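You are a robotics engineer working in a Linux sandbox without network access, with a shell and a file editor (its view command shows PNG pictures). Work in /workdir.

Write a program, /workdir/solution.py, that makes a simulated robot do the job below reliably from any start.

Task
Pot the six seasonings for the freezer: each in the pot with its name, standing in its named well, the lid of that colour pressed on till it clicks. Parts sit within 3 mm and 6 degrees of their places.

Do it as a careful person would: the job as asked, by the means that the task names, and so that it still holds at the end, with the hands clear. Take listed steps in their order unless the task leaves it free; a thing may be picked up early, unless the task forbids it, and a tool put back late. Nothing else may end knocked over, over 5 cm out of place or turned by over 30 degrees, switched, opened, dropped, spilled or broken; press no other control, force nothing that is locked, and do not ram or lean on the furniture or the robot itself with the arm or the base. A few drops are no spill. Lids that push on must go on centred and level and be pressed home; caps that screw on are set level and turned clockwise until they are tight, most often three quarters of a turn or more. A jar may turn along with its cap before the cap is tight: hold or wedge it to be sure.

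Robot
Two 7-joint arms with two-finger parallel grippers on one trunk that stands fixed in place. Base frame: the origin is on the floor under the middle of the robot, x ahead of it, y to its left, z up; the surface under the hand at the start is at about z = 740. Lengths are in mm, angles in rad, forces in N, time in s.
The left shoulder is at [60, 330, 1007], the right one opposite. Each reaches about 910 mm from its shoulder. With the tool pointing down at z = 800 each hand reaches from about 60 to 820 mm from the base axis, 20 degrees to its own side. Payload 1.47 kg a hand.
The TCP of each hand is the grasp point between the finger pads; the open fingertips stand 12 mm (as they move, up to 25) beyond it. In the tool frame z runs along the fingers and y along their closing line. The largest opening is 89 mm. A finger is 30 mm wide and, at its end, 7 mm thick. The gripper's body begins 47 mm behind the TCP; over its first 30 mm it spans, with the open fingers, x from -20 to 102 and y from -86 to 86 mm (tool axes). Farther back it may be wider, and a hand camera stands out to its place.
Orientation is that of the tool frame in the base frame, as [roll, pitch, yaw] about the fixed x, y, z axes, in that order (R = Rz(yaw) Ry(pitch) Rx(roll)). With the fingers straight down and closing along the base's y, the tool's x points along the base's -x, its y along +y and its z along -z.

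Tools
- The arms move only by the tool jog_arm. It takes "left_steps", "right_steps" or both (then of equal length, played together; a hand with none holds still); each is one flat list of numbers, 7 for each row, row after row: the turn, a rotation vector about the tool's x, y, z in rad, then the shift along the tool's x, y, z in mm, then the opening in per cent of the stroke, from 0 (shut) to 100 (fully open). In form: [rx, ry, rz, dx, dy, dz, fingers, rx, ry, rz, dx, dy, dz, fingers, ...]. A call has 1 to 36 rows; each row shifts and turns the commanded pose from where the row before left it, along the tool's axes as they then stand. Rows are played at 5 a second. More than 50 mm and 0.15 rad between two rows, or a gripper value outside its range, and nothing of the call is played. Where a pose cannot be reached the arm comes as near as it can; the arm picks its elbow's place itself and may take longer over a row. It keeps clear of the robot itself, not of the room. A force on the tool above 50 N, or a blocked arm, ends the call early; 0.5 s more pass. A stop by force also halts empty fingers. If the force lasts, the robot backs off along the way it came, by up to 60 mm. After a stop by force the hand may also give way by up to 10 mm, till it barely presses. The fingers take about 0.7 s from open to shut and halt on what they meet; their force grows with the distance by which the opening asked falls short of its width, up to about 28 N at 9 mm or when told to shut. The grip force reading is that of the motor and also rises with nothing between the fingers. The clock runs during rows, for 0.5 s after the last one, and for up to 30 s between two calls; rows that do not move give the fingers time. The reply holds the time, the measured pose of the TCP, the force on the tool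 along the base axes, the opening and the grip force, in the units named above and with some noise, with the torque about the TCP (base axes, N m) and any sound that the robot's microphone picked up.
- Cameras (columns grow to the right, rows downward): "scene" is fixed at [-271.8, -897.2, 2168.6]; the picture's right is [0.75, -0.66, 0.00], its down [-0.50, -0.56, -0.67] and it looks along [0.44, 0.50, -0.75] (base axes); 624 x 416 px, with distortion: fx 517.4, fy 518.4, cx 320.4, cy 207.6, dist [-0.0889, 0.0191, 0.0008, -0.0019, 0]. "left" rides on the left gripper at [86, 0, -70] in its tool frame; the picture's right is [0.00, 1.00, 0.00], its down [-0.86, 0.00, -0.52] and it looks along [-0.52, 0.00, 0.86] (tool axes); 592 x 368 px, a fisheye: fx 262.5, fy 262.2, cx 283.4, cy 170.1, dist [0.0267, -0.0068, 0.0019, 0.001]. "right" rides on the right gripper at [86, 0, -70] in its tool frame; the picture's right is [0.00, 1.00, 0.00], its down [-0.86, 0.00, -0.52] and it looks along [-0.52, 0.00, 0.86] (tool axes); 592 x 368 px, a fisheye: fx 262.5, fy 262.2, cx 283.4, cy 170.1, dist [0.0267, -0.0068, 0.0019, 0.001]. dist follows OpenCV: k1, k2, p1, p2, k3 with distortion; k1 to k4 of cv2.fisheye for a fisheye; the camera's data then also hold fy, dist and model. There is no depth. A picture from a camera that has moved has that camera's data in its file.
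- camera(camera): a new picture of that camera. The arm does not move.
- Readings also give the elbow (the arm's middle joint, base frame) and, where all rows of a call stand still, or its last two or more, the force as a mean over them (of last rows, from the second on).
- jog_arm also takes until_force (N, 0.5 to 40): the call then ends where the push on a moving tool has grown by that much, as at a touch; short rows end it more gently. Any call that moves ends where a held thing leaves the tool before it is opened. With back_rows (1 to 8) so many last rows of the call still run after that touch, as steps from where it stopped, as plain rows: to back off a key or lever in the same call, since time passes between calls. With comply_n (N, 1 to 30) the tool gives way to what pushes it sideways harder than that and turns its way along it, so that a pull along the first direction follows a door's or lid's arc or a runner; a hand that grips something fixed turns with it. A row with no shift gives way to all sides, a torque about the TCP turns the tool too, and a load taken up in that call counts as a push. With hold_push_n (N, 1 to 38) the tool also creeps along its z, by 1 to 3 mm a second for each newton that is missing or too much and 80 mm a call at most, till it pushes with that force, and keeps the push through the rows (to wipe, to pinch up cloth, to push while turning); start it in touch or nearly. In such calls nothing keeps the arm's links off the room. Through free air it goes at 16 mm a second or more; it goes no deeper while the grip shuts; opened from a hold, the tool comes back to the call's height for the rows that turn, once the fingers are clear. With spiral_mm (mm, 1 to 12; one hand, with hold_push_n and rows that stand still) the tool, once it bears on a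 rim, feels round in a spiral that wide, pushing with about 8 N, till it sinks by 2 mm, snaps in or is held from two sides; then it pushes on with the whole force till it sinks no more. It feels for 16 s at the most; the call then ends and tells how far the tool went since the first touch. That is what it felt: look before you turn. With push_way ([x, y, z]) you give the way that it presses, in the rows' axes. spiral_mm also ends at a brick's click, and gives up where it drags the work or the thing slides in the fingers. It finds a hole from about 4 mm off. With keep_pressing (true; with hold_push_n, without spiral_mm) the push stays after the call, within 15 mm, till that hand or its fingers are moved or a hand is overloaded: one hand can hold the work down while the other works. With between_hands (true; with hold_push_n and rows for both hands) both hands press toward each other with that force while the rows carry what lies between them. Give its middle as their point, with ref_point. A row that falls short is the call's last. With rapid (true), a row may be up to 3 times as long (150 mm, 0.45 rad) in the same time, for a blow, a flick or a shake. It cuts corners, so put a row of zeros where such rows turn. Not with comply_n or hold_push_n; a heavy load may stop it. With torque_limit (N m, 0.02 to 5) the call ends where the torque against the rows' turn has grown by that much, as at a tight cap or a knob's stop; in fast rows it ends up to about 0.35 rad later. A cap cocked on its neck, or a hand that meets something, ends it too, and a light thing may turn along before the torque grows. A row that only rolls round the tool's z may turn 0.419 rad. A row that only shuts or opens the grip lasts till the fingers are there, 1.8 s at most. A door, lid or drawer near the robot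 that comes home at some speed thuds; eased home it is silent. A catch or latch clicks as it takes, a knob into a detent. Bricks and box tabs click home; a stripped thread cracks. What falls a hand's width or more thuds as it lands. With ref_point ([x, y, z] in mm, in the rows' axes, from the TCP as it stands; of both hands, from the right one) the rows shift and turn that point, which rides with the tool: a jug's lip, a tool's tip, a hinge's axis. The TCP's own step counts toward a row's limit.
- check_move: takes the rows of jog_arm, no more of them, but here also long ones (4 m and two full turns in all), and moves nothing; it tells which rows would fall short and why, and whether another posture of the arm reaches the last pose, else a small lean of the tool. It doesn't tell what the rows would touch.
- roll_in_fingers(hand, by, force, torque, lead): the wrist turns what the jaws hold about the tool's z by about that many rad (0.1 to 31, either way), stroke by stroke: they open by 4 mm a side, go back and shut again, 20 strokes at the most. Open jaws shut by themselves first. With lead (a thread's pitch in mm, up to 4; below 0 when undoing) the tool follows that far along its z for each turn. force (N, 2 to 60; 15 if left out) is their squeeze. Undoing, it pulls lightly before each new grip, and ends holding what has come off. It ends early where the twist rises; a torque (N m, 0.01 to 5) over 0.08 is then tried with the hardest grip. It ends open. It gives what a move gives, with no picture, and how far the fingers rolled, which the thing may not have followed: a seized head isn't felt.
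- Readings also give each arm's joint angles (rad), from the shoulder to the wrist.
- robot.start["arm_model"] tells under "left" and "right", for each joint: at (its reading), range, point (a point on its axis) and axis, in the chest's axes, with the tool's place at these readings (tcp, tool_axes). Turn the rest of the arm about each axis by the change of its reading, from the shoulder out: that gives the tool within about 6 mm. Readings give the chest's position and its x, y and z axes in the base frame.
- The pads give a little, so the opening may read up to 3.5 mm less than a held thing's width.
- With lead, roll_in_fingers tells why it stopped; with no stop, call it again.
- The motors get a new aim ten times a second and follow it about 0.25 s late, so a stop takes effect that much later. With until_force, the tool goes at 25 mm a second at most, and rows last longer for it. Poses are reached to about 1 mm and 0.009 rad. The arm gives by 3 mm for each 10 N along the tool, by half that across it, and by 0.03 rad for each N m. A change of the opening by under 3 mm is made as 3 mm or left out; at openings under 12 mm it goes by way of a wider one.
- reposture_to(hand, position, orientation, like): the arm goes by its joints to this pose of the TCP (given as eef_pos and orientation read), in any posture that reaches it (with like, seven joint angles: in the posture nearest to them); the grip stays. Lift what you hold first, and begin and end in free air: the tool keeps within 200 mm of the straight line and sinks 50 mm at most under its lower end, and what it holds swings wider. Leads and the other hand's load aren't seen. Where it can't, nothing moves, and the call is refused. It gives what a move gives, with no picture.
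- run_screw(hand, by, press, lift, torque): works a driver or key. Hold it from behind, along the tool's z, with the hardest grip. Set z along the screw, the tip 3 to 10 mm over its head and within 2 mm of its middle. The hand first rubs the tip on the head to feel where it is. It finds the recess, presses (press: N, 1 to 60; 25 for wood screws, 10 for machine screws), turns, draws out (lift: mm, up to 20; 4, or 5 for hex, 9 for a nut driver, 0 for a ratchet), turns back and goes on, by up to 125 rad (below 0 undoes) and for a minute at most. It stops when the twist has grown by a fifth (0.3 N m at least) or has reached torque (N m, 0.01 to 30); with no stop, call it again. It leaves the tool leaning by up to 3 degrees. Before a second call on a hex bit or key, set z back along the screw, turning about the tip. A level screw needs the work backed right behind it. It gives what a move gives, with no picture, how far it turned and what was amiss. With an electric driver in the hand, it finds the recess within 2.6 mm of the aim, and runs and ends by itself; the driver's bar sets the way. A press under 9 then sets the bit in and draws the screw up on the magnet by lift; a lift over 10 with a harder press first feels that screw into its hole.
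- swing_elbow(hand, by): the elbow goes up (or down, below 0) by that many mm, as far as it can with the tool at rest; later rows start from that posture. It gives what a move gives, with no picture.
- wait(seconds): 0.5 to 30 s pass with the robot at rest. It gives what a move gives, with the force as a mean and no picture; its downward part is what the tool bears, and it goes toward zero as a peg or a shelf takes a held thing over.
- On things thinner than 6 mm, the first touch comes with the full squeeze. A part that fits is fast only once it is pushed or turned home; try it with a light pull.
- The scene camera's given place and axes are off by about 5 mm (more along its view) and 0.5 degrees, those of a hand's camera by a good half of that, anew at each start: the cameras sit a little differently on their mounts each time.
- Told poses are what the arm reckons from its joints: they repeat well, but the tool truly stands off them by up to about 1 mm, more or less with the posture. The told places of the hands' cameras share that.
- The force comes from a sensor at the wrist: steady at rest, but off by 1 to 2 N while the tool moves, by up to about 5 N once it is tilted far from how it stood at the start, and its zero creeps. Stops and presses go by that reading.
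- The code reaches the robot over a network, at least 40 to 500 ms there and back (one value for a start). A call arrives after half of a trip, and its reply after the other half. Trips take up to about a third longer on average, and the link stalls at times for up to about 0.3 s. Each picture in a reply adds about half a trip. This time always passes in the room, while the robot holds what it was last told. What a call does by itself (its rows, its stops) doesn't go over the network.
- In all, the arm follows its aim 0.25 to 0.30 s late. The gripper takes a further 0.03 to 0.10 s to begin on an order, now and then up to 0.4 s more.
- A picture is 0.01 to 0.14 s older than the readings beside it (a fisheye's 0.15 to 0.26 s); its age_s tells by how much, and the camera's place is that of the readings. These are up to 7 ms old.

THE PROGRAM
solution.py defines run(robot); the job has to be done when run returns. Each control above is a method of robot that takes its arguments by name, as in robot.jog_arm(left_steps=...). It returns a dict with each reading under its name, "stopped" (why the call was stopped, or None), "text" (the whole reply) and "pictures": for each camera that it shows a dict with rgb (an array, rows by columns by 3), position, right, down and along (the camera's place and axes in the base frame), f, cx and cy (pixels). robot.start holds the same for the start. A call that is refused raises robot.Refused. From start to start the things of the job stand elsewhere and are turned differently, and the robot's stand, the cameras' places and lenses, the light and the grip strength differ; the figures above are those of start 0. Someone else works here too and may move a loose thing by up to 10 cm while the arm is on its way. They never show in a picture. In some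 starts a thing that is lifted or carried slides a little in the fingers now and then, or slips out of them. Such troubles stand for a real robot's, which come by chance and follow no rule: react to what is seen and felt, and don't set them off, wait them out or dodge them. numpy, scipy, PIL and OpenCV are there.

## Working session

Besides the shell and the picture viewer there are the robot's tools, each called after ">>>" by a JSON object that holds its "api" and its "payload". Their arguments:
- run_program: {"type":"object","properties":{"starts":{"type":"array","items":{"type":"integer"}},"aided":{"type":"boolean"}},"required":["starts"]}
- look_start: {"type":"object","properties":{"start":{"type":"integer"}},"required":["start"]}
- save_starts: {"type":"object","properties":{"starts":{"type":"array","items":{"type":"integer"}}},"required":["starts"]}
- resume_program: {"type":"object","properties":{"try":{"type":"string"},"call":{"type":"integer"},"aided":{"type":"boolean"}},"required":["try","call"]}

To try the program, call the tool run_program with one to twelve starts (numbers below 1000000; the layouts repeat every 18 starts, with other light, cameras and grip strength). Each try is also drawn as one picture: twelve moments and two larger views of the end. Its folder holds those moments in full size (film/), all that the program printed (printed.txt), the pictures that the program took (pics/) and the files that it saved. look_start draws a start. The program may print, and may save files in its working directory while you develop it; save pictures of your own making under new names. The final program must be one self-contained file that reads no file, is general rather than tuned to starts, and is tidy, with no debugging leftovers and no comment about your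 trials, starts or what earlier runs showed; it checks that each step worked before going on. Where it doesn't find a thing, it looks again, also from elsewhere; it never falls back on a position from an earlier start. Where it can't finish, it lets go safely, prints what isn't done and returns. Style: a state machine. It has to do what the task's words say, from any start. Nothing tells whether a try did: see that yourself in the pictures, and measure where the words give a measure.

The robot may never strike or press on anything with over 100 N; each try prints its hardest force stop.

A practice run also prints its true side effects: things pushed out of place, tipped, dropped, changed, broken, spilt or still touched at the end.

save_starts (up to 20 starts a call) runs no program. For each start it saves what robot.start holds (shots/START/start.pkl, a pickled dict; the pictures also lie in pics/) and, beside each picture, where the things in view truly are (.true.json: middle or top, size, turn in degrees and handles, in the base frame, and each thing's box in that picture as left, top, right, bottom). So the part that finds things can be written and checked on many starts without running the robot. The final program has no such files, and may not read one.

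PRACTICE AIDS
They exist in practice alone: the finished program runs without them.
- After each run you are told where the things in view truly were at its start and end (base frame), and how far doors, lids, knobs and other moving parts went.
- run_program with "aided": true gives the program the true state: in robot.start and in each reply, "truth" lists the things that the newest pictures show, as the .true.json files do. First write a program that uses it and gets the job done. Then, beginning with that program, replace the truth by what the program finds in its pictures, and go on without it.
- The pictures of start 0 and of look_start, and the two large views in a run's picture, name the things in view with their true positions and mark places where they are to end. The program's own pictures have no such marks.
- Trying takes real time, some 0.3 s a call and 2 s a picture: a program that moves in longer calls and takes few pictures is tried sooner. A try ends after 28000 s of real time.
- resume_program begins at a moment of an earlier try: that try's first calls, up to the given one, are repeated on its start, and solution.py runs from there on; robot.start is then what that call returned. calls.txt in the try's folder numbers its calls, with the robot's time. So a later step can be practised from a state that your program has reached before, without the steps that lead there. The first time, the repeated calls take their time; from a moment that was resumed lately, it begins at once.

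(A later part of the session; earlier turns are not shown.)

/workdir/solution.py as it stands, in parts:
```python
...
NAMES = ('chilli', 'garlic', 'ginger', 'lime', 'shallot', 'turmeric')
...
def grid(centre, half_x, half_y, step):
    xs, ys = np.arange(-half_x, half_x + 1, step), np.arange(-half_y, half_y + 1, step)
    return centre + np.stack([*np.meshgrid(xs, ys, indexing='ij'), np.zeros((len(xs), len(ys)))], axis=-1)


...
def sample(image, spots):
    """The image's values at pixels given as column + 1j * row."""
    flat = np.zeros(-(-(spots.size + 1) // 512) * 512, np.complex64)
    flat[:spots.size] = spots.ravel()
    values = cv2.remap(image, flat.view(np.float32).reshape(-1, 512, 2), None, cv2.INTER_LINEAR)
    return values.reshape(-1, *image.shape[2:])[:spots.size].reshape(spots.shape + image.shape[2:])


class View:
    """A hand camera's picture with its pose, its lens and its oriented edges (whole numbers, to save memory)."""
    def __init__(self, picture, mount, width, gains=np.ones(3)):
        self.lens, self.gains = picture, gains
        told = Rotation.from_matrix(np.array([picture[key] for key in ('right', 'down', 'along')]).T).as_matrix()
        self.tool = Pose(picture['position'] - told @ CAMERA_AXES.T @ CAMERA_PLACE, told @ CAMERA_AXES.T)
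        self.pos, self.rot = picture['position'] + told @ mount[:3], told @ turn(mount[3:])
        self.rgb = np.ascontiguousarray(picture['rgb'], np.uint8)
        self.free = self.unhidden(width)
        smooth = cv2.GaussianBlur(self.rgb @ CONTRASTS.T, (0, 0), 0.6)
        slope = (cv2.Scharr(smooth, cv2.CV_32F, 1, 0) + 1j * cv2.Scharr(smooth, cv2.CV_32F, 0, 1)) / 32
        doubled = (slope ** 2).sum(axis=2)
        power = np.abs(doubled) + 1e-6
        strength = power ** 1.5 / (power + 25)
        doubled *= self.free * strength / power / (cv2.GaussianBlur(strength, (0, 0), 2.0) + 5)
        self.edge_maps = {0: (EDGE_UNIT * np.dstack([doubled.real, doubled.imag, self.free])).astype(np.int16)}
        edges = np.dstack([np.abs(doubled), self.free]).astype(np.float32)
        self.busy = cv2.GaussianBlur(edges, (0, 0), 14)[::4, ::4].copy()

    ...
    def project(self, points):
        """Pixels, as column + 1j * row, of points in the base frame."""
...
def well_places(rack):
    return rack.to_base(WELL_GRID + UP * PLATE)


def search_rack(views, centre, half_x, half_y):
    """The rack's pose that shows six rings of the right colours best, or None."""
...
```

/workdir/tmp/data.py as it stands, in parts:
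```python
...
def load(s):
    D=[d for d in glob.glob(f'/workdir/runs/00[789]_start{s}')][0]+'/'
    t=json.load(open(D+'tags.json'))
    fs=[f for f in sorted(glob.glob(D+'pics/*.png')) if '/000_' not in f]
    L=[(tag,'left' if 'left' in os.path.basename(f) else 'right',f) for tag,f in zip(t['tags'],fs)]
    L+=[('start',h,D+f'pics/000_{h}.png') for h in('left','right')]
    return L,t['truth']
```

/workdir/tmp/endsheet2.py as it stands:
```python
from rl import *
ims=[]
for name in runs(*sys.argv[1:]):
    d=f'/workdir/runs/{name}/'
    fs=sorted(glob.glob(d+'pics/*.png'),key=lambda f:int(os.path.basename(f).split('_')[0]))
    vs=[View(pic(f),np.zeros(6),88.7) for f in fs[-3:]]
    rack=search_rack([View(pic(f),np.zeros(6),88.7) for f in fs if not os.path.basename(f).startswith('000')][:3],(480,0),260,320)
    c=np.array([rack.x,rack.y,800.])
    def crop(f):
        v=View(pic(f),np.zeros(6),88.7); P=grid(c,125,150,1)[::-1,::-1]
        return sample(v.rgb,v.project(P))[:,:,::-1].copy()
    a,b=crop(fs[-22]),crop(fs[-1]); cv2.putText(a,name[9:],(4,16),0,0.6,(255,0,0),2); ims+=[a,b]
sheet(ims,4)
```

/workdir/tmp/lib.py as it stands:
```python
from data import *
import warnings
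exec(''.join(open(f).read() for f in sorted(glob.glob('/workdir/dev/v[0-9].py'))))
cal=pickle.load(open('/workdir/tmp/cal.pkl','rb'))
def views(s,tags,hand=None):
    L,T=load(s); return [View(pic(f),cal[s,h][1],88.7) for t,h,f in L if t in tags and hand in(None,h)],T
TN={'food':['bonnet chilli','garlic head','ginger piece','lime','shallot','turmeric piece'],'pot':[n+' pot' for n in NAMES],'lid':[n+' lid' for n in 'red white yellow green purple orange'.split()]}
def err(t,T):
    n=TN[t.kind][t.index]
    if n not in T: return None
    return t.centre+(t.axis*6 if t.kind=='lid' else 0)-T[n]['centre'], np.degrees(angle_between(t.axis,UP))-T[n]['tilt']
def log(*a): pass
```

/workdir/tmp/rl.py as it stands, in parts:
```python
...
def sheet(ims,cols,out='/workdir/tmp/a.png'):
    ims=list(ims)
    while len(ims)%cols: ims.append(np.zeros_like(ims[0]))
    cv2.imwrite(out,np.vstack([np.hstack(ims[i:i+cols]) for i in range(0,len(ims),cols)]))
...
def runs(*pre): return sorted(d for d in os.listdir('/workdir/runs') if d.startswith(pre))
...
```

>>> {"api": "run_program", "payload": {"starts": [1010,1011,1012,1013,1014,1015,1016,1017]}}

```text
start 1010: the program ran to its end; ended at 596 s after 411 calls; force stops 0; side effects: none; picture: runs/030_start1010/film.png
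truly, at the start (base frame, mm): cold rack middle [468.0, -47.0, 768.0], turned 97.0 degrees; chilli pot middle [491.0, 410.0, 773.0], turned -77.0 degrees; garlic head middle [585.0, -371.0, 769.0], turned -31.0 degrees; ginger pot middle [650.0, 342.0, 777.0], turned -147.0 degrees; garlic pot middle [376.0, 270.0, 773.0], turned -12.0 degrees; ginger piece middle [660.0, 32.0, 761.0], turned -42.0 degrees; lime pot middle [401.0, 155.0, 777.0], turned 162.0 degrees; shallot pot middle [490.0, 289.0, 777.0], turned -129.0 degrees; bonnet chilli middle [591.0, 147.0, 766.0], turned -27.0 degrees; shallot middle [666.0, 111.0, 768.0], turned 8.0 degrees; turmeric pot middle [572.0, 259.0, 777.0], turned -93.0 degrees; turmeric piece middle [720.0, -284.0, 751.0], turned -57.0 degrees; lime middle [655.0, -270.0, 769.0], turned -15.0 degrees; red lid middle [556.0, -455.0, 766.0], turned 7.0 degrees; yellow lid middle [372.0, -247.0, 764.0], turned -95.0 degrees; green lid middle [467.0, -416.0, 766.0], turned 121.0 degrees
truly, at the end (base frame, mm): cold rack middle [468.0, -47.0, 768.0], turned 97.0 degrees; chilli pot middle [428.0, -141.0, 793.0], turned -150.0 degrees; ginger pot middle [406.0, 33.0, 793.0], turned 168.0 degrees; garlic pot middle [417.0, -53.0, 793.0], turned -40.0 degrees; lime pot middle [521.0, -129.0, 793.0], turned 133.0 degrees; shallot pot middle [510.0, -42.0, 793.0], turned -157.0 degrees; bonnet chilli middle [429.0, -143.0, 786.0], turned -56.0 degrees; shallot middle [506.0, -39.0, 788.0], turned -5.0 degrees; turmeric pot middle [499.0, 46.0, 793.0], turned -122.0 degrees; lime middle [521.0, -133.0, 788.0], turned -2.0 degrees; red lid middle [428.0, -141.0, 826.0], turned 55.0 degrees; yellow lid middle [406.0, 33.0, 826.0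], turned -79.0 degrees; green lid middle [521.0, -129.0, 826.0], turned 152.0 degrees; white lid middle [417.0, -53.0, 826.0], turned -114.0 degrees; purple lid middle [510.0, -42.0, 826.0], turned 148.0 degrees; orange lid middle [499.0, 46.0, 826.0], turned -74.0 degrees
All six seasonings are potted, in their wells, with their lids on.

start 1011: the program ran to its end; ended at 572 s after 384 calls; force stops 0; side effects: none; picture: runs/030_start1011/film.png
truly, at the start (base frame, mm): cold rack middle [403.0, 29.0, 768.0], turned -86.0 degrees; chilli pot middle [396.0, 326.0, 777.0], turned 4.0 degrees; garlic head middle [364.0, -241.0, 769.0], turned 97.0 degrees; ginger pot middle [489.0, 330.0, 777.0], turned -16.0 degrees; garlic pot middle [456.0, 450.0, 777.0], turned -99.0 degrees; ginger piece middle [565.0, 111.0, 761.0], turned -35.0 degrees; lime pot middle [316.0, 404.0, 777.0], turned -176.0 degrees; shallot pot middle [617.0, 349.0, 773.0], turned 169.0 degrees; bonnet chilli middle [580.0, 28.0, 766.0], turned -147.0 degrees; shallot middle [563.0, 188.0, 768.0], turned 13.0 degrees; turmeric pot middle [261.0, 215.0, 772.0], turned 95.0 degrees; turmeric piece middle [514.0, -254.0, 760.0], turned 127.0 degrees; lime middle [583.0, -193.0, 769.0], turned -10.0 degrees; red lid middle [527.0, -349.0, 766.0], turned 25.0 degrees; yellow lid middle [322.0, -160.0, 766.0], turned 6.0 degrees; green lid middle [397.0, -427.0, 757.0], turned -114.0 degrees
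truly, at the end (base frame, mm): cold rack middle [403.0, 29.0, 768.0], turned -86.0 degrees; chilli pot middle [450.0, 121.0, 793.0], turned 0.0 degrees; ginger pot middle [461.0, -55.0, 793.0], turned -47.0 degrees; garlic pot middle [455.0, 34.0, 793.0], turned -146.0 degrees; ginger piece middle [460.0, -51.0, 781.0], turned -49.0 degrees; lime pot middle [356.0, 115.0, 793.0], turned 134.0 degrees; shallot pot middle [362.0, 27.0, 793.0], turned 122.0 degrees; turmeric pot middle [367.0, -60.0, 793.0], turned 77.0 degrees; turmeric piece middle [359.0, -59.0, 780.0], turned 136.0 degrees; lime middle [352.0, 112.0, 789.0], turned 29.0 degrees; red lid middle [450.0, 121.0, 826.0], turned 80.0 degrees; yellow lid middle [461.0, -55.0, 826.0], turned 18.0 degrees; green lid middle [356.0, 115.0, 826.0], turned -43.0 degrees; white lid middle [455.0, 34.0, 826.0], turned -84.0 degrees; purple lid middle [362.0, 27.0, 826.0], turned -55.0 degrees; orange lid middle [367.0, -60.0, 826.0], turned -163.0 degrees
All six seasonings are potted, in their wells, with their lids on.

start 1012: the program ran to its end; ended at 655 s after 414 calls; force stops 0; side effects: none; picture: runs/030_start1012/film.png
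truly, at the start (base frame, mm): cold rack middle [438.0, -72.0, 768.0], turned -89.0 degrees; chilli pot middle [495.0, 252.0, 777.0], turned -46.0 degrees; garlic head middle [581.0, -129.0, 769.0], turned -100.0 degrees; ginger pot middle [669.0, 170.0, 773.0], turned 89.0 degrees; garlic pot middle [335.0, 379.0, 771.0], turned -115.0 degrees; ginger piece middle [602.0, -1.0, 761.0], turned -40.0 degrees; lime pot middle [375.0, 137.0, 777.0], turned -89.0 degrees; shallot pot middle [507.0, 380.0, 771.0], turned 103.0 degrees; bonnet chilli middle [590.0, 292.0, 766.0], turned -28.0 degrees; shallot middle [606.0, 78.0, 768.0], turned 10.0 degrees; turmeric pot middle [383.0, 235.0, 777.0], turned -98.0 degrees; turmeric piece middle [573.0, 190.0, 760.0], turned 152.0 degrees; lime middle [608.0, -303.0, 769.0], turned -13.0 degrees; red lid middle [382.0, -371.0, 766.0], turned -89.0 degrees; yellow lid middle [369.0, -257.0, 766.0], turned -99.0 degrees; green lid middle [578.0, -456.0, 766.0], turned -163.0 degrees
truly, at the end (base frame, mm): cold rack middle [438.0, -72.0, 768.0], turned -89.0 degrees; chilli pot middle [489.0, 17.0, 793.0], turned -78.0 degrees; garlic head middle [491.0, -71.0, 789.0], turned -90.0 degrees; ginger pot middle [491.0, -160.0, 793.0], turned 51.0 degrees; garlic pot middle [491.0, -72.0, 793.0], turned -176.0 degrees; ginger piece middle [494.0, -164.0, 781.0], turned -35.0 degrees; lime pot middle [395.0, 15.0, 793.0], turned -90.0 degrees; shallot pot middle [397.0, -73.0, 793.0], turned 90.0 degrees; bonnet chilli middle [494.0, 19.0, 787.0], turned -60.0 degrees; shallot middle [391.0, -68.0, 788.0], turned -14.0 degrees; turmeric pot middle [398.0, -161.0, 793.0], turned -130.0 degrees; turmeric piece middle [404.0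, -161.0, 780.0], turned 111.0 degrees; lime middle [392.0, 15.0, 788.0], turned 36.0 degrees; red lid middle [489.0, 17.0, 826.0], turned -45.0 degrees; yellow lid middle [491.0, -160.0, 826.0], turned -84.0 degrees; green lid middle [395.0, 15.0, 826.0], turned -105.0 degrees
lime lid: the fingers did not shut on it
All six seasonings are potted, in their wells, with their lids on.

start 1013: the program ran to its end; ended at 721 s after 391 calls; force stops 0; side effects: none; picture: runs/030_start1013/film.png
truly, at the start (base frame, mm): cold rack middle [494.0, 128.0, 768.0], turned -89.0 degrees; chilli pot middle [562.0, 344.0, 777.0], turned -175.0 degrees; garlic head middle [406.0, -141.0, 769.0], turned -133.0 degrees; ginger pot middle [540.0, 460.0, 777.0], turned 109.0 degrees; garlic pot middle [641.0, 489.0, 777.0], turned 57.0 degrees; ginger piece middle [659.0, 202.0, 761.0], turned -38.0 degrees; lime pot middle [469.0, 310.0, 777.0], turned -96.0 degrees; shallot pot middle [509.0, 553.0, 777.0], turned 85.0 degrees; bonnet chilli middle [767.0, 277.0, 753.0], turned -101.0 degrees; shallot middle [661.0, 280.0, 768.0], turned 10.0 degrees; turmeric pot middle [363.0, 399.0, 772.0], turned 67.0 degrees; turmeric piece middle [724.0, 202.0, 751.0], turned -55.0 degrees; lime middle [665.0, -102.0, 769.0], turned -13.0 degrees; red lid middle [477.0, -194.0, 766.0], turned 175.0 degrees; yellow lid middle [410.0, -55.0, 766.0], turned 1.0 degrees; green lid middle [582.0, -175.0, 766.0], turned 121.0 degrees
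truly, at the end (base frame, mm): cold rack middle [494.0, 128.0, 768.0], turned -89.0 degrees; chilli pot middle [545.0, 217.0, 793.0], turned -177.0 degrees; garlic head middle [550.0, 129.0, 789.0], turned -108.0 degrees; ginger pot middle [548.0, 41.0, 793.0], turned 64.0 degrees; garlic pot middle [546.0, 129.0, 793.0], turned 42.0 degrees; ginger piece middle [550.0, 36.0, 781.0], turned -29.0 degrees; lime pot middle [451.0, 216.0, 793.0], turned -113.0 degrees; shallot pot middle [453.0, 128.0, 793.0], turned 38.0 degrees; bonnet chilli middle [542.0, 222.0, 785.0], turned -115.0 degrees; turmeric pot middle [454.0, 40.0, 793.0], turned -57.0 degrees; turmeric piece middle [461.0, 35.0, 780.0], turned -169.0 degrees; lime middle [455.0, 212.0, 789.0], turned 20.0 degrees; red lid middle [545.0, 217.0, 826.0], turned -143.0 degrees; yellow lid middle [548.0, 41.0, 826.0], turned 14.0 degrees; green lid middle [451.0, 216.0, 826.0], turned 165.0 degrees; white lid middle [546.0, 129.0, 826.0], turned 55.0 degrees
All six seasonings are potted, in their wells, with their lids on.

start 1014: the program ran to its end; ended at 771 s after 398 calls; force stops 0; side effects: none; picture: runs/030_start1014/film.png
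truly, at the start (base frame, mm): cold rack middle [473.0, 50.0, 768.0], turned -90.0 degrees; chilli pot middle [688.0, 355.0, 777.0], turned -71.0 degrees; garlic head middle [524.0, 223.0, 769.0], turned 7.0 degrees; ginger pot middle [549.0, 303.0, 777.0], turned 64.0 degrees; garlic pot middle [594.0, 495.0, 773.0], turned 126.0 degrees; ginger piece middle [639.0, 121.0, 761.0], turned -39.0 degrees; lime pot middle [349.0, 268.0, 773.0], turned 97.0 degrees; shallot pot middle [467.0, 421.0, 777.0], turned -173.0 degrees; bonnet chilli middle [718.0, 206.0, 754.0], turned 112.0 degrees; shallot middle [643.0, 199.0, 768.0], turned 9.0 degrees; turmeric pot middle [349.0, 366.0, 773.0], turned -37.0 degrees; turmeric piece middle [703.0, -13.0, 752.0], turned -107.0 degrees; lime middle [639.0, -183.0, 769.0], turned -14.0 degrees; red lid middle [354.0, -263.0, 763.0], turned 126.0 degrees; yellow lid middle [675.0, -96.0, 766.0], turned -116.0 degrees; green lid middle [641.0, -317.0, 766.0], turned 20.0 degrees
truly, at the end (base frame, mm): cold rack middle [473.0, 50.0, 768.0], turned -90.0 degrees; chilli pot middle [524.0, 139.0, 793.0], turned -101.0 degrees; ginger pot middle [525.0, -37.0, 793.0], turned 35.0 degrees; garlic pot middle [526.0, 51.0, 793.0], turned 79.0 degrees; ginger piece middle [527.0, -43.0, 781.0], turned -67.0 degrees; lime pot middle [431.0, 139.0, 793.0], turned 95.0 degrees; shallot pot middle [431.0, 51.0, 793.0], turned 142.0 degrees; shallot middle [426.0, 48.0, 788.0], turned -14.0 degrees; turmeric pot middle [431.0, -37.0, 793.0], turned -151.0 degrees; lime middle [432.0, 134.0, 788.0], turned 32.0 degrees; red lid middle [524.0, 139.0, 826.0], turned 177.0 degrees; yellow lid middle [525.0, -37.0, 826.0], turned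 -102.0 degrees; green lid middle [431.0, 139.0, 826.0], turned 74.0 degrees; white lid middle [526.0, 51.0, 826.0], turned -160.0 degrees; purple lid middle [431.0, 51.0, 826.0], turned -78.0 degrees; orange lid middle [431.0, -37.0, 826.0], turned -9.0 degrees
All six seasonings are potted, in their wells, with their lids on.

start 1015: the program ran to its end; ended at 788 s after 430 calls; force stops 0; side effects: none; picture: runs/030_start1015/film.png
truly, at the start (base frame, mm): cold rack middle [513.0, -4.0, 768.0], turned -88.0 degrees; chilli pot middle [565.0, 190.0, 777.0], turned -7.0 degrees; garlic head middle [688.0, 18.0, 769.0], turned -91.0 degrees; ginger pot middle [469.0, 199.0, 777.0], turned 125.0 degrees; garlic pot middle [404.0, 421.0, 777.0], turned 143.0 degrees; ginger piece middle [677.0, 75.0, 761.0], turned -36.0 degrees; lime pot middle [343.0, 296.0, 766.0], turned 89.0 degrees; shallot pot middle [563.0, 370.0, 777.0], turned -1.0 degrees; bonnet chilli middle [690.0, 210.0, 766.0], turned 91.0 degrees; shallot middle [677.0, 152.0, 768.0], turned 11.0 degrees; turmeric pot middle [651.0, 370.0, 777.0], turned -125.0 degrees; turmeric piece middle [646.0, -53.0, 760.0], turned -22.0 degrees; lime middle [690.0, -229.0, 769.0], turned -11.0 degrees; red lid middle [456.0, -335.0, 766.0], turned 31.0 degrees; yellow lid middle [422.0, -220.0, 766.0], turned 165.0 degrees; green lid middle [484.0, -457.0, 760.0], turned 65.0 degrees
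truly, at the end (base frame, mm): cold rack middle [514.0, -3.0, 768.0], turned -88.0 degrees; chilli pot middle [562.0, 87.0, 793.0], turned 5.0 degrees; garlic head middle [565.0, 0.0, 789.0], turned -92.0 degrees; ginger pot middle [569.0, -88.0, 793.0], turned 94.0 degrees; garlic pot middle [566.0, -1.0, 793.0], turned 94.0 degrees; ginger piece middle [567.0, -92.0, 781.0], turned -54.0 degrees; lime pot middle [468.0, 83.0, 793.0], turned 90.0 degrees; shallot pot middle [472.0, -5.0, 793.0], turned -38.0 degrees; bonnet chilli middle [569.0, 88.0, 786.0], turned 58.0 degrees; shallot middle [469.0, -7.0, 788.0], turned 0.0 degrees; turmeric pot middle [476.0, -93.0, 793.0], turned -138.0 degrees; turmeric piece middle [473.0, -94.0, 780.0], turned -26.0 degrees; lime middle [463.0, 85.0, 788.0], turned 20.0 degrees; red lid middle [562.0, 87.0, 826.0], turned 75.0 degrees; yellow lid middle [569.0, -88.0, 826.0], turned 179.0 degrees; green lid middle [468.0, 83.0, 826.0], turned 125.0 degrees
shallot pot: the fingers did not shut on it
All six seasonings are potted, in their wells, with their lids on.

start 1016: the program ran to its end; ended at 587 s after 389 calls; force stops 0; side effects: none; picture: runs/030_start1016/film.png
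truly, at the start (base frame, mm): cold rack middle [530.0, 7.0, 768.0], turned -90.0 degrees; chilli pot middle [558.0, 217.0, 777.0], turned -90.0 degrees; garlic head middle [624.0, -391.0, 769.0], turned -93.0 degrees; ginger pot middle [508.0, 299.0, 777.0], turned 50.0 degrees; garlic pot middle [426.0, 417.0, 777.0], turned 102.0 degrees; ginger piece middle [694.0, 77.0, 761.0], turned -40.0 degrees; lime pot middle [440.0, 208.0, 777.0], turned 107.0 degrees; shallot pot middle [553.0, 461.0, 771.0], turned -174.0 degrees; bonnet chilli middle [646.0, 244.0, 766.0], turned -170.0 degrees; shallot middle [699.0, 157.0, 768.0], turned 9.0 degrees; turmeric pot middle [648.0, 375.0, 777.0], turned 117.0 degrees; turmeric piece middle [764.0, -48.0, 748.0], turned 45.0 degrees; lime middle [698.0, -225.0, 769.0], turned -13.0 degrees; red lid middle [480.0, -175.0, 766.0], turned 99.0 degrees; yellow lid middle [718.0, -301.0, 766.0], turned -151.0 degrees; green lid middle [708.0, -143.0, 768.0], turned 113.0 degrees
truly, at the end (base frame, mm): cold rack middle [530.0, 7.0, 768.0], turned -90.0 degrees; chilli pot middle [581.0, 95.0, 793.0], turned -91.0 degrees; garlic head middle [577.0, 7.0, 789.0], turned -46.0 degrees; ginger pot middle [583.0, -80.0, 793.0], turned 68.0 degrees; garlic pot middle [583.0, 8.0, 793.0], turned 57.0 degrees; ginger piece middle [583.0, -83.0, 781.0], turned -22.0 degrees; lime pot middle [488.0, 95.0, 793.0], turned 106.0 degrees; shallot pot middle [489.0, 7.0, 793.0], turned 141.0 degrees; shallot middle [484.0, 5.0, 788.0], turned 0.0 degrees; turmeric pot middle [489.0, -81.0, 793.0], turned 73.0 degrees; turmeric piece middle [491.0, -74.0, 780.0], turned 54.0 degrees; lime middle [492.0, 99.0, 789.0], turned 10.0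 degrees; red lid middle [581.0, 95.0, 826.0], turned 129.0 degrees; yellow lid middle [583.0, -80.0, 826.0], turned -121.0 degrees; green lid middle [488.0, 95.0, 826.0], turned 141.0 degrees; white lid middle [583.0, 8.0, 826.0], turned 27.0 degrees
All six seasonings are potted, in their wells, with their lids on.

start 1017: the program ran to its end; ended at 642 s after 401 calls; force stops 0; side effects: none; picture: runs/030_start1017/film.png
truly, at the start (base frame, mm): cold rack middle [399.0, 91.0, 768.0], turned -92.0 degrees; chilli pot middle [303.0, 286.0, 777.0], turned -14.0 degrees; garlic head middle [499.0, -111.0, 769.0], turned 107.0 degrees; ginger pot middle [434.0, 517.0, 777.0], turned 174.0 degrees; garlic pot middle [349.0, 535.0, 773.0], turned -24.0 degrees; ginger piece middle [566.0, 155.0, 761.0], turned -42.0 degrees; lime pot middle [422.0, 391.0, 777.0], turned -39.0 degrees; shallot pot middle [609.0, 391.0, 777.0], turned 95.0 degrees; bonnet chilli middle [513.0, 457.0, 766.0], turned -53.0 degrees; shallot middle [573.0, 234.0, 768.0], turned 7.0 degrees; turmeric pot middle [310.0, 398.0, 777.0], turned 117.0 degrees; turmeric piece middle [508.0, 319.0, 760.0], turned -44.0 degrees; lime middle [559.0, -147.0, 769.0], turned -16.0 degrees; red lid middle [331.0, -205.0, 766.0], turned -92.0 degrees; yellow lid middle [333.0, -118.0, 766.0], turned -92.0 degrees; green lid middle [586.0, -49.0, 768.0], turned -75.0 degrees
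truly, at the end (base frame, mm): cold rack middle [399.0, 91.0, 768.0], turned -92.0 degrees; chilli pot middle [454.0, 177.0, 793.0], turned -26.0 degrees; garlic head middle [455.0, 85.0, 789.0], turned 131.0 degrees; ginger pot middle [450.0, 1.0, 793.0], turned 99.0 degrees; garlic pot middle [452.0, 89.0, 793.0], turned -67.0 degrees; shallot pot middle [358.0, 91.0, 793.0], turned 22.0 degrees; bonnet chilli middle [455.0, 179.0, 786.0], turned -92.0 degrees; shallot middle [353.0, 90.0, 788.0], turned -14.0 degrees; turmeric pot middle [355.0, 3.0, 793.0], turned 43.0 degrees; turmeric piece middle [361.0, 10.0, 780.0], turned -110.0 degrees; red lid middle [454.0, 177.0, 826.0], turned -46.0 degrees; yellow lid middle [450.0, 1.0, 826.0], turned -75.0 degrees; green lid middle [360.0, 180.0, 826.0], turned -44.0 degrees; white lid middle [452.0, 89.0, 826.0], turned 113.0 degrees; orange lid middle [355.0, 3.0, 826.0], turned -179.0 degrees; kitchen cloth middle [488.0, -661.0, 763.0], its own corners [[456.0, -757.0, 746.0], [529.0, -729.0, 741.0], [499.0, -580.0, 741.0], [380.0, -632.0, 741.0]], 24% lying open
lime pot: the fingers did not shut on it
All six seasonings are potted, in their wells, with their lids on.
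```

```bash
cd /workdir && cat tmp/rl.py | head -40; ls tmp/*.png | tail -3; cd tmp && python3 endsheet2.py 030; ls -t /workdir/tmp/*.png | head -3; for d in /workdir/runs/030_*; do echo $d; cat $d/printed.txt; done
```

```text
from lib import *
import re
class Run:
    def __init__(s,name):
        s.d=f'/workdir/runs/{name}/'; s.log=open(s.d+'log.txt').read().split('\n')
        s.files=[f for f in sorted(glob.glob(s.d+'pics/*.png'),key=lambda f:int(os.path.basename(f).split('_')[0])) if '/000_' not in f]
        m=[np.array(re.search(r'\[(.*?)\]',l).group(1).split(),float)/[1,1,1,1e3,1e3,1e3] for l in s.log if l.startswith('   mount')]
        s.mount={'left':m[-2],'right':m[-1]}
    def view(s,n,width):
        f=s.files[n-1]; p=pic(f); return View(p,s.mount['left' if 'left' in os.path.basename(f) else 'right'],width)
def overlay(v,curves,centre,half=70,k=4,cols=((255,0,0),(0,255,255),(0,0,0),(255,255,255))):
    c=v.project(centre[None])[0]; x0,y0=int(c.real)-half,int(c.imag)-half
    im=cv2.copyMakeBorder(v.lens['rgb'][:,:,::-1],200,200,200,200,cv2.BORDER_CONSTANT)[y0+200:y0+200+2*half,x0+200:x0+200+2*half]
    im=cv2.resize(im,None,fx=k,fy=k,interpolation=cv2.INTER_CUBIC)
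    for i,P in enumerate(curves):
        for q in v.project(P.reshape(-1,3)): cv2.circle(im,(int((q.real-x0+.5)*k),int((q.imag-y0+.5)*k)),1,cols[i%len(cols)],-1)
    return im
def sheet(ims,cols,out='/workdir/tmp/a.png'):
    ims=list(ims)
    while len(ims)%cols: ims.append(np.zeros_like(ims[0]))
    cv2.imwrite(out,np.vstack([np.hstack(ims[i:i+cols]) for i in range(0,len(ims),cols)]))
def flats(l): return [Flat(*map(float,f)) for f in re.findall(r'Flat\(x=(?:np.float\d+\()?([-\d.e]+)\)?, y=(?:np.float\d+\()?([-\d.e]+)\)?, yaw=(?:np.float\d+\()?([-\d.e]+)\)?\)',l)]
def keyof(s):
    w=s.split(); return None if w[0]=='None' else (w[1] if len(w)>1 else 'food',NAMES.index(w[0]))
def moments(r):
    """for each picture: n, state, key, scene, width"""
    sc=None; st=key=None; w={'left':88.7,'right':88.7}
    for l in r.log:
        if l.startswith('   scene'): f=flats(l)+[None]; sc=Scene(*f[:3])
        elif re.match('[a-z]',l):
            s2,k2=l.split(' ',1)
            if st=='verify' and s2=='choose': sc.placed.add(key)
            st,key=s2,keyof(k2)
        elif l.startswith('   rack'):
            a=np.array(re.search(r'\[(.*?)\]',l).group(1).split(),float)
            if float(l.split()[-1])>0.3: sc.rack=Flat(a[0],a[1],np.radians(a[2]))
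        elif l.startswith('   jog'): w[l.split()[1]]=float(re.search(r' w ([\d.]+)',l).group(1))
        elif l.startswith('   PIC') and sc:
            n=int(l.split()[1]); yield n,st,key,sc,w['left' if 'left' in os.path.basename(r.files[n-1]) else 'right']
def runs(*pre): return sorted(d for d in os.listdir('/workdir/runs') if d.startswith(pre))
tmp/v_left.png
tmp/v_right.png
tmp/v_scene.png
/workdir/tmp/a.png
/workdir/tmp/b.png
/workdir/tmp/m0.png
/workdir/runs/030_start1010
All six seasonings are potted, in their wells, with their lids on.
/workdir/runs/030_start1011
All six seasonings are potted, in their wells, with their lids on.
/workdir/runs/030_start1012
lime lid: the fingers did not shut on it
All six seasonings are potted, in their wells, with their lids on.
/workdir/runs/030_start1013
All six seasonings are potted, in their wells, with their lids on.
/workdir/runs/030_start1014
All six seasonings are potted, in their wells, with their lids on.
/workdir/runs/030_start1015
shallot pot: the fingers did not shut on it
All six seasonings are potted, in their wells, with their lids on.
/workdir/runs/030_start1016
All six seasonings are potted, in their wells, with their lids on.
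/workdir/runs/030_start1017
lime pot: the fingers did not shut on it
All six seasonings are potted, in their wells, with their lids on.
```

View /workdir/tmp/a.png

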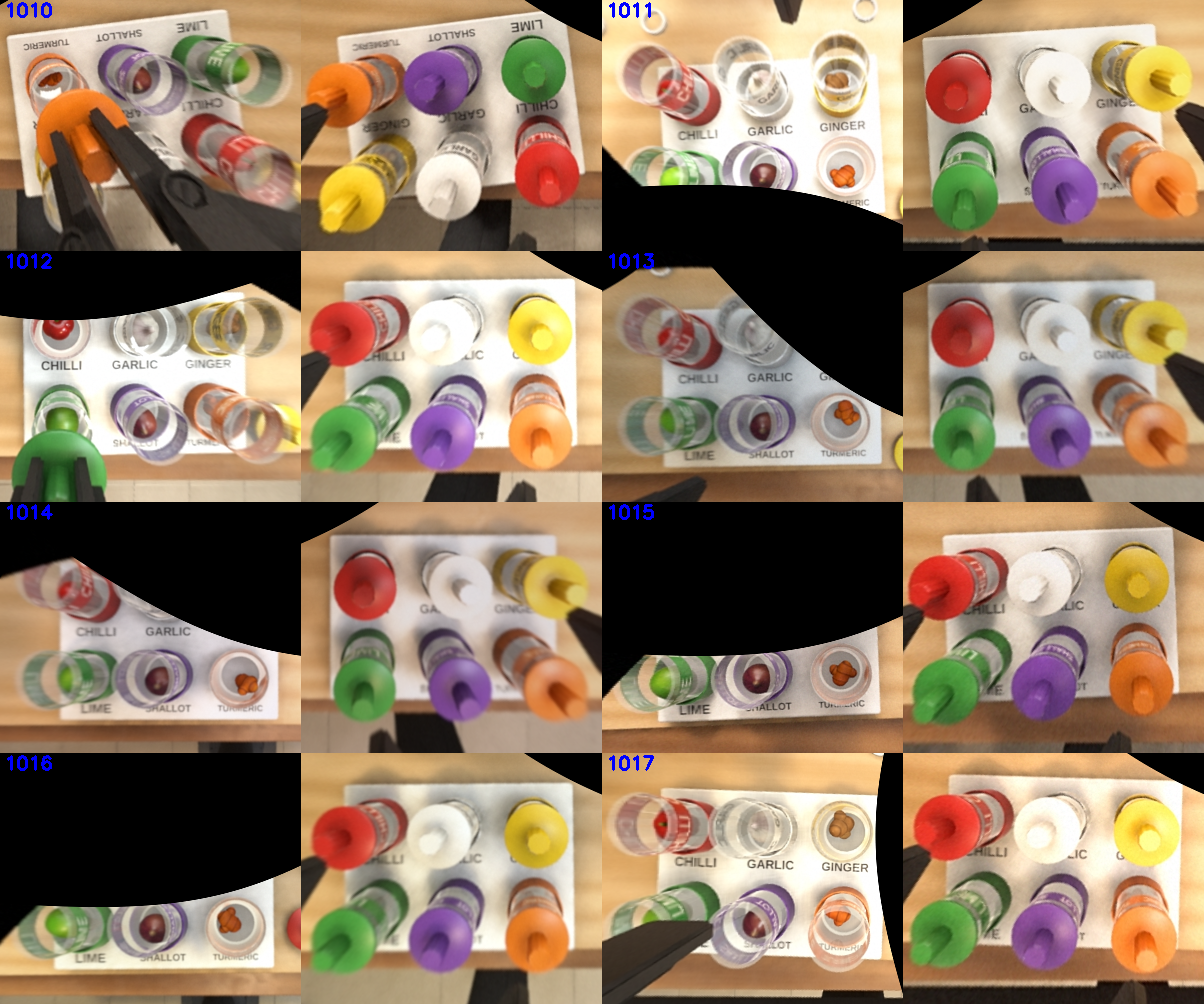

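View /workdir/runs/030_start1017/film.png

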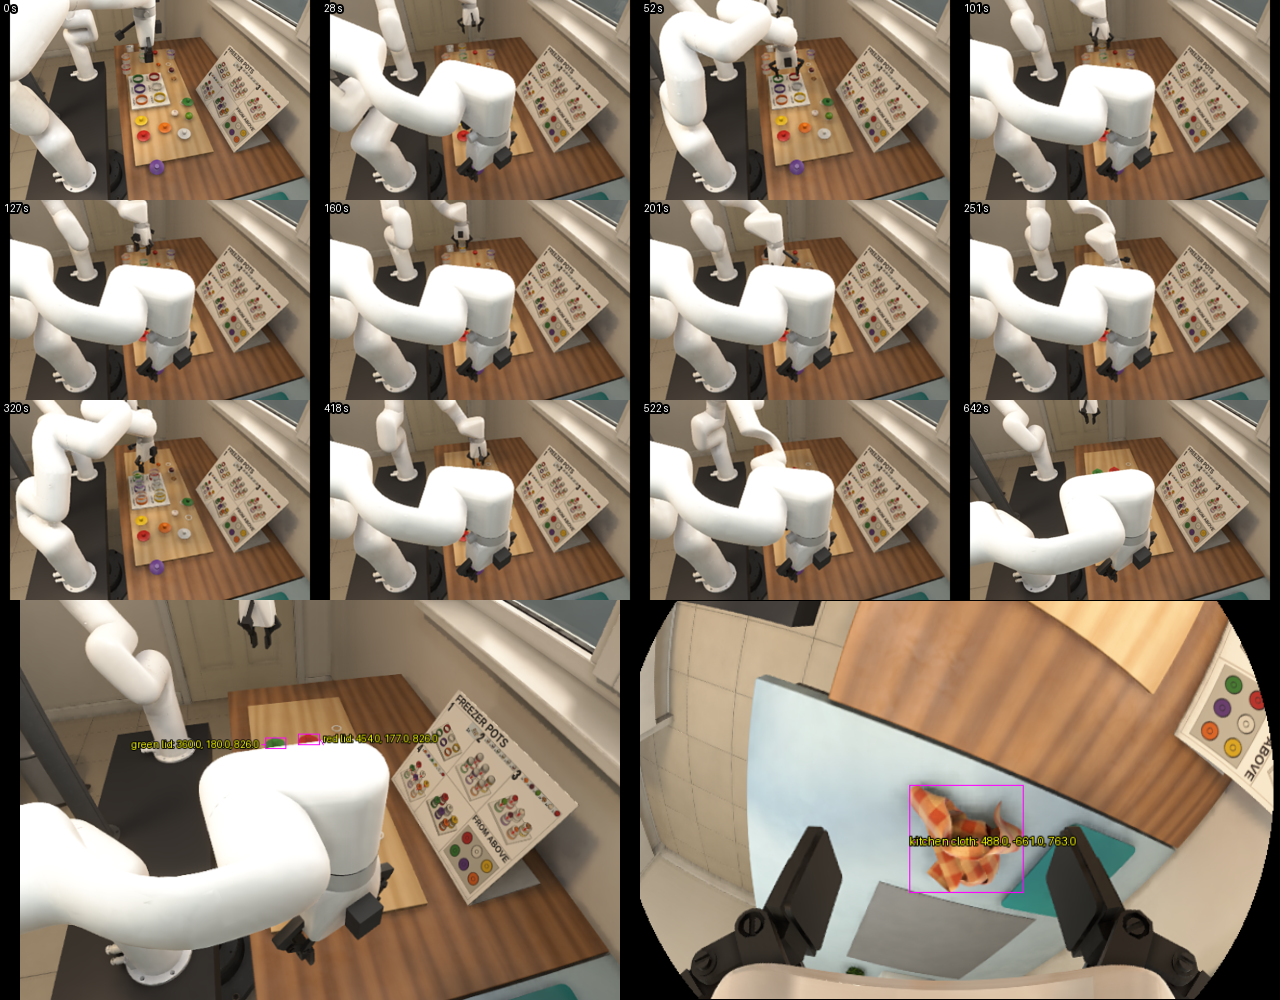

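```bash
cd /workdir/tmp && grep -n "WELL\b\|WELLS\|^NAMES\|def well" ../solution.py | head; grep -n "did not shut" -B22 -A10 ../solution.py | head -90; head -30 ../runs/030_start1017/calls.txt | cut -c1-200; ls ../runs/030_start1017/pics | head -8; ls ../runs/030_start1017/pics | wc -l
```

```text
17:NAMES = ('chilli', 'garlic', 'ginger', 'lime', 'shallot', 'turmeric')
326:def well_places(rack):
334:    rings = WELL.score(spots.reshape(-1, 3), UP, views, 1.5, 16, 600).reshape(spots.shape[:2])
348:    misfits = np.array([WELL.misfit(views, place, UP) for place in well_places(rack)]).clip(max=25)
554:WELL = Shape(WELL_RINGS, ([(27.3, 8)], -1, 0), WELL_COLOURS, [(30, 0), (30, 16)])
767:    def well_walls(self):
1328-        """Go up to the part and see from close by, and in doubt from straight above, whether it is still there."""
1329-        thing = self.scene.loose[self.key]
1330-        self.last_seen = thing.centre
1331-        self.go_for(plan_grasp, thing)
1332-        if self.still_there(thing, self.hand.look()) or self.still_there(thing, self.view_down(thing.centre, 0)):
1333-            return self.grasp
1334-        self.scene.empty.append(thing.centre)
1335-        raise Hindered('it is no longer where it was seen')
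1336-
1337-    def grasp(self):
1338-        """Reach in, shut the fingers, and check by their width that they hold the part."""
1339-        self.go_for(plan_grasp, self.scene.loose[self.key])
1340-        hand, thing, pose = self.hand, self.scene.loose[self.key], self.plan.pose
1341-        if hand.feel(pose):
1342-            if length(hand.aim.pos - pose.pos) > 5:
1343-                hand.shunned.append(pose)
1344-                raise Hindered('the fingers met something')
1345-            hand.move(hand.aim.backed(2.0))
1346-        hand.grip(0)
1347-        if not -(13 if thing.kind == 'food' else 5) < hand.width - width_of(thing) < (8 if thing.kind == 'food' else 4):
1348-            self.scene.empty += [thing.centre] * (hand.width < 3)
1349-            hand.grip(max(width_of(thing) + 19, hand.width + 10))
1350:            raise Hindered('the fingers did not shut on it')
1351-        held = self.scene.loose.pop(self.key).in_tool(hand.measured)
1352-        self.held = replace(held, centre=held.centre * [1, 0, 1], axis=unit(held.axis * [1, 0, 1]))
1353-        return self.carry
1354-
1355-    # ---- states: putting down
1356-
1357-    def check_hold(self):
1358-        if self.hand.width < 0.45 * width_of(self.held):
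1359-            raise Hindered('it slipped out of the fingers')
1360-
1 6.6 s reposture_to
2 8.6 s reposture_to
3 9.2 s check_move
4 10.4 s jog_arm
5 10.6 s check_move
6 13.6 s jog_arm
7 13.8 s camera
8 14.1 s check_move
9 17.7 s jog_arm
10 17.9 s camera
11 18.2 s check_move
12 21.6 s jog_arm
13 21.8 s camera
14 22.2 s check_move
15 25.3 s jog_arm
16 25.5 s camera
17 25.9 s check_move
18 28.0 s jog_arm
19 28.2 s camera
20 28.6 s check_move
21 30.7 s jog_arm
22 30.9 s camera
23 31.3 s check_move
24 33.4 s jog_arm
25 33.6 s camera
26 34.0 s check_move
27 35.9 s jog_arm
28 36.1 s camera
29 36.4 s check_move
30 38.7 s jog_arm
000_left.json
000_left.png
000_right.json
000_right.png
000_scene.json
000_scene.png
009_left.json
009_left.png
164
```

```bash
cd /workdir/tmp && sed -n 322,330p ../solution.py && cat > potsheet.py <<'EOF'
from rl import *
ims=[]
for name in runs(*sys.argv[1:]):
    d=f'/workdir/runs/{name}/'
    fs=[f for f in sorted(glob.glob(d+'pics/*.png'),key=lambda f:int(os.path.basename(f).split('_')[0])) if not os.path.basename(f).startswith('000')]
    js=[json.load(open(f[:-4]+'.json')) for f in fs]
    rack=search_rack([View(pic(f),np.zeros(6),88.7) for f in fs[:3]],(480,0),260,320)
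    W=np.array(well_places(rack))
    pos=np.array([j['position'] for j in js])
    for k,w in enumerate(W):
        c=np.array([w[0],w[1],785.])
        near=[i for i in range(len(fs)) if np.hypot(*(pos[i,:2]-c[:2]))/(pos[i,2]-785)<0.2]
        pick=None
        for i in near:
            v=View(pic(fs[i]),np.zeros(6),88.7); P=grid(c,32,32,0.75)[::-1,::-1]
            im=sample(v.rgb,v.project(P))[:,:,::-1].copy()
            if i<len(fs)-19: pick=im
        im=np.zeros((86,86,3),np.uint8) if pick is None else cv2.resize(pick,(86,86))
        im=cv2.resize(im,(100,100)); cv2.putText(im,name[9:]+' '+NAMES[k][:4],(2,11),0,0.4,(255,0,0),1); ims.append(im)
sheet(ims,12)
EOF
python3 potsheet.py 029 030
```

```text
# ---------------------------------------------------------------- rack, board and card

def well_places(rack):
    return rack.to_base(WELL_GRID + UP * PLATE)


def search_rack(views, centre, half_x, half_y):
```

View /workdir/tmp/a.png

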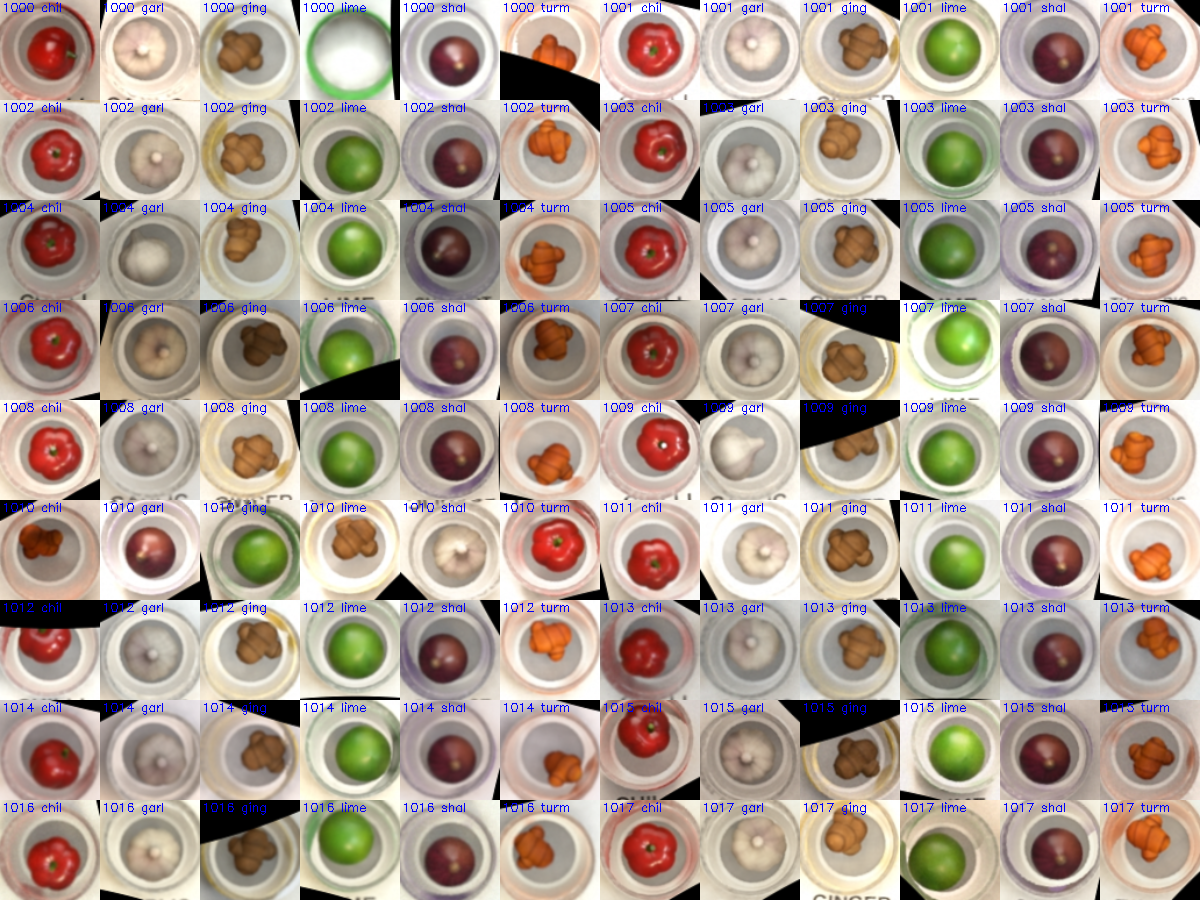

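```bash
cd /workdir/tmp && ls ../runs/029_start1000 && cat > miss.py <<'EOF'
from rl import *
def files(name):
    d=f'/workdir/runs/{name}/'
    return [f for f in sorted(glob.glob(d+'pics/*.png'),key=lambda f:int(os.path.basename(f).split('_')[0])) if not os.path.basename(f).startswith('000')]
rows=[]
fs=files('029_start1000')
rack=search_rack([View(pic(f),np.zeros(6),88.7) for f in fs[:3]],(480,0),260,320)
w=well_places(rack)[3]; c=np.array([w[0],w[1],785.])
pos=np.array([json.load(open(f[:-4]+'.json'))['position'] for f in fs])
near=[i for i in range(len(fs)) if np.hypot(*(pos[i,:2]-c[:2]))/(pos[i,2]-785)<0.5][-16:]
ims=[]
def crop(f,c,h,s):
    v=View(pic(f),np.zeros(6),88.7); im=cv2.resize(sample(v.rgb,v.project(grid(c,h,h,s)[::-1,::-1]))[:,:,::-1].copy(),(150,150))
    cv2.putText(im,f.split('start')[1][:4]+' '+os.path.basename(f)[:5],(2,12),0,0.45,(255,0,0),1); return im
ims+=[crop(fs[i],c,45,0.6) for i in near]
while len(ims)%8: ims.append(np.zeros_like(ims[0]))
for name,c in (('030_start1012',(578,-456,760)),('030_start1015',(563,370,777)),('030_start1017',(422,391,777))):
    fs=files(name); c=np.array(c,float)
    pos=np.array([json.load(open(f[:-4]+'.json'))['position'] for f in fs])
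    near=[i for i in range(len(fs)) if np.hypot(*(pos[i,:2]-c[:2]))<170][-16:]
    part=[crop(fs[i],c,110,1.4) for i in near]
    while len(part)%8: part.append(np.zeros_like(ims[0]))
    ims+=part
sheet(ims,8)
EOF
python3 miss.py
```

```text
calls.txt
film
film.png
pics
printed.txt
solution.py
```

View /workdir/tmp/a.png

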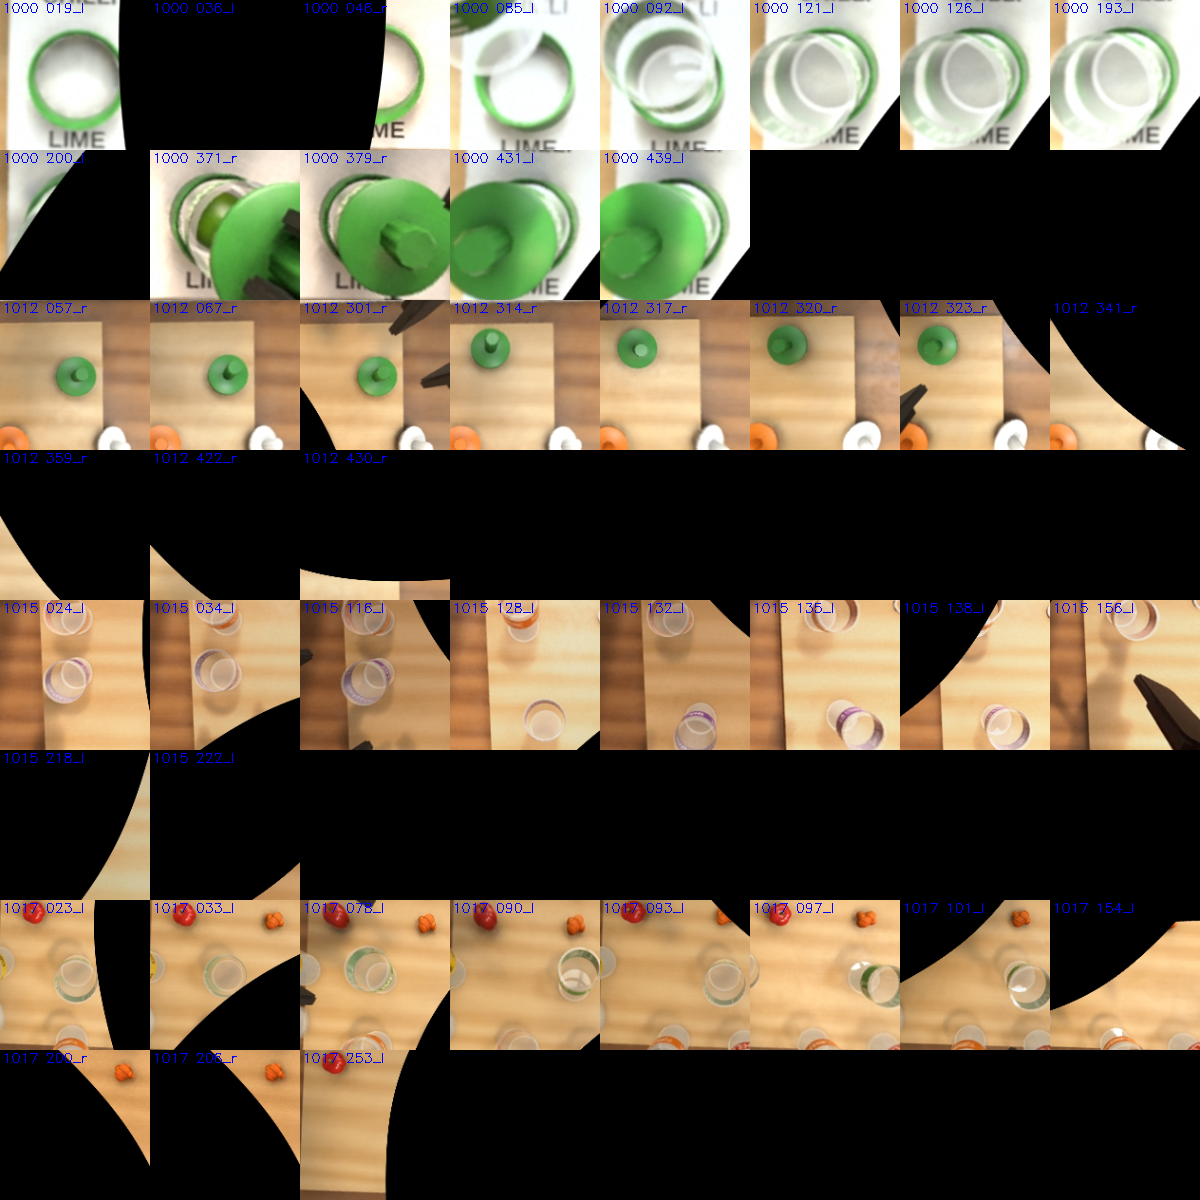

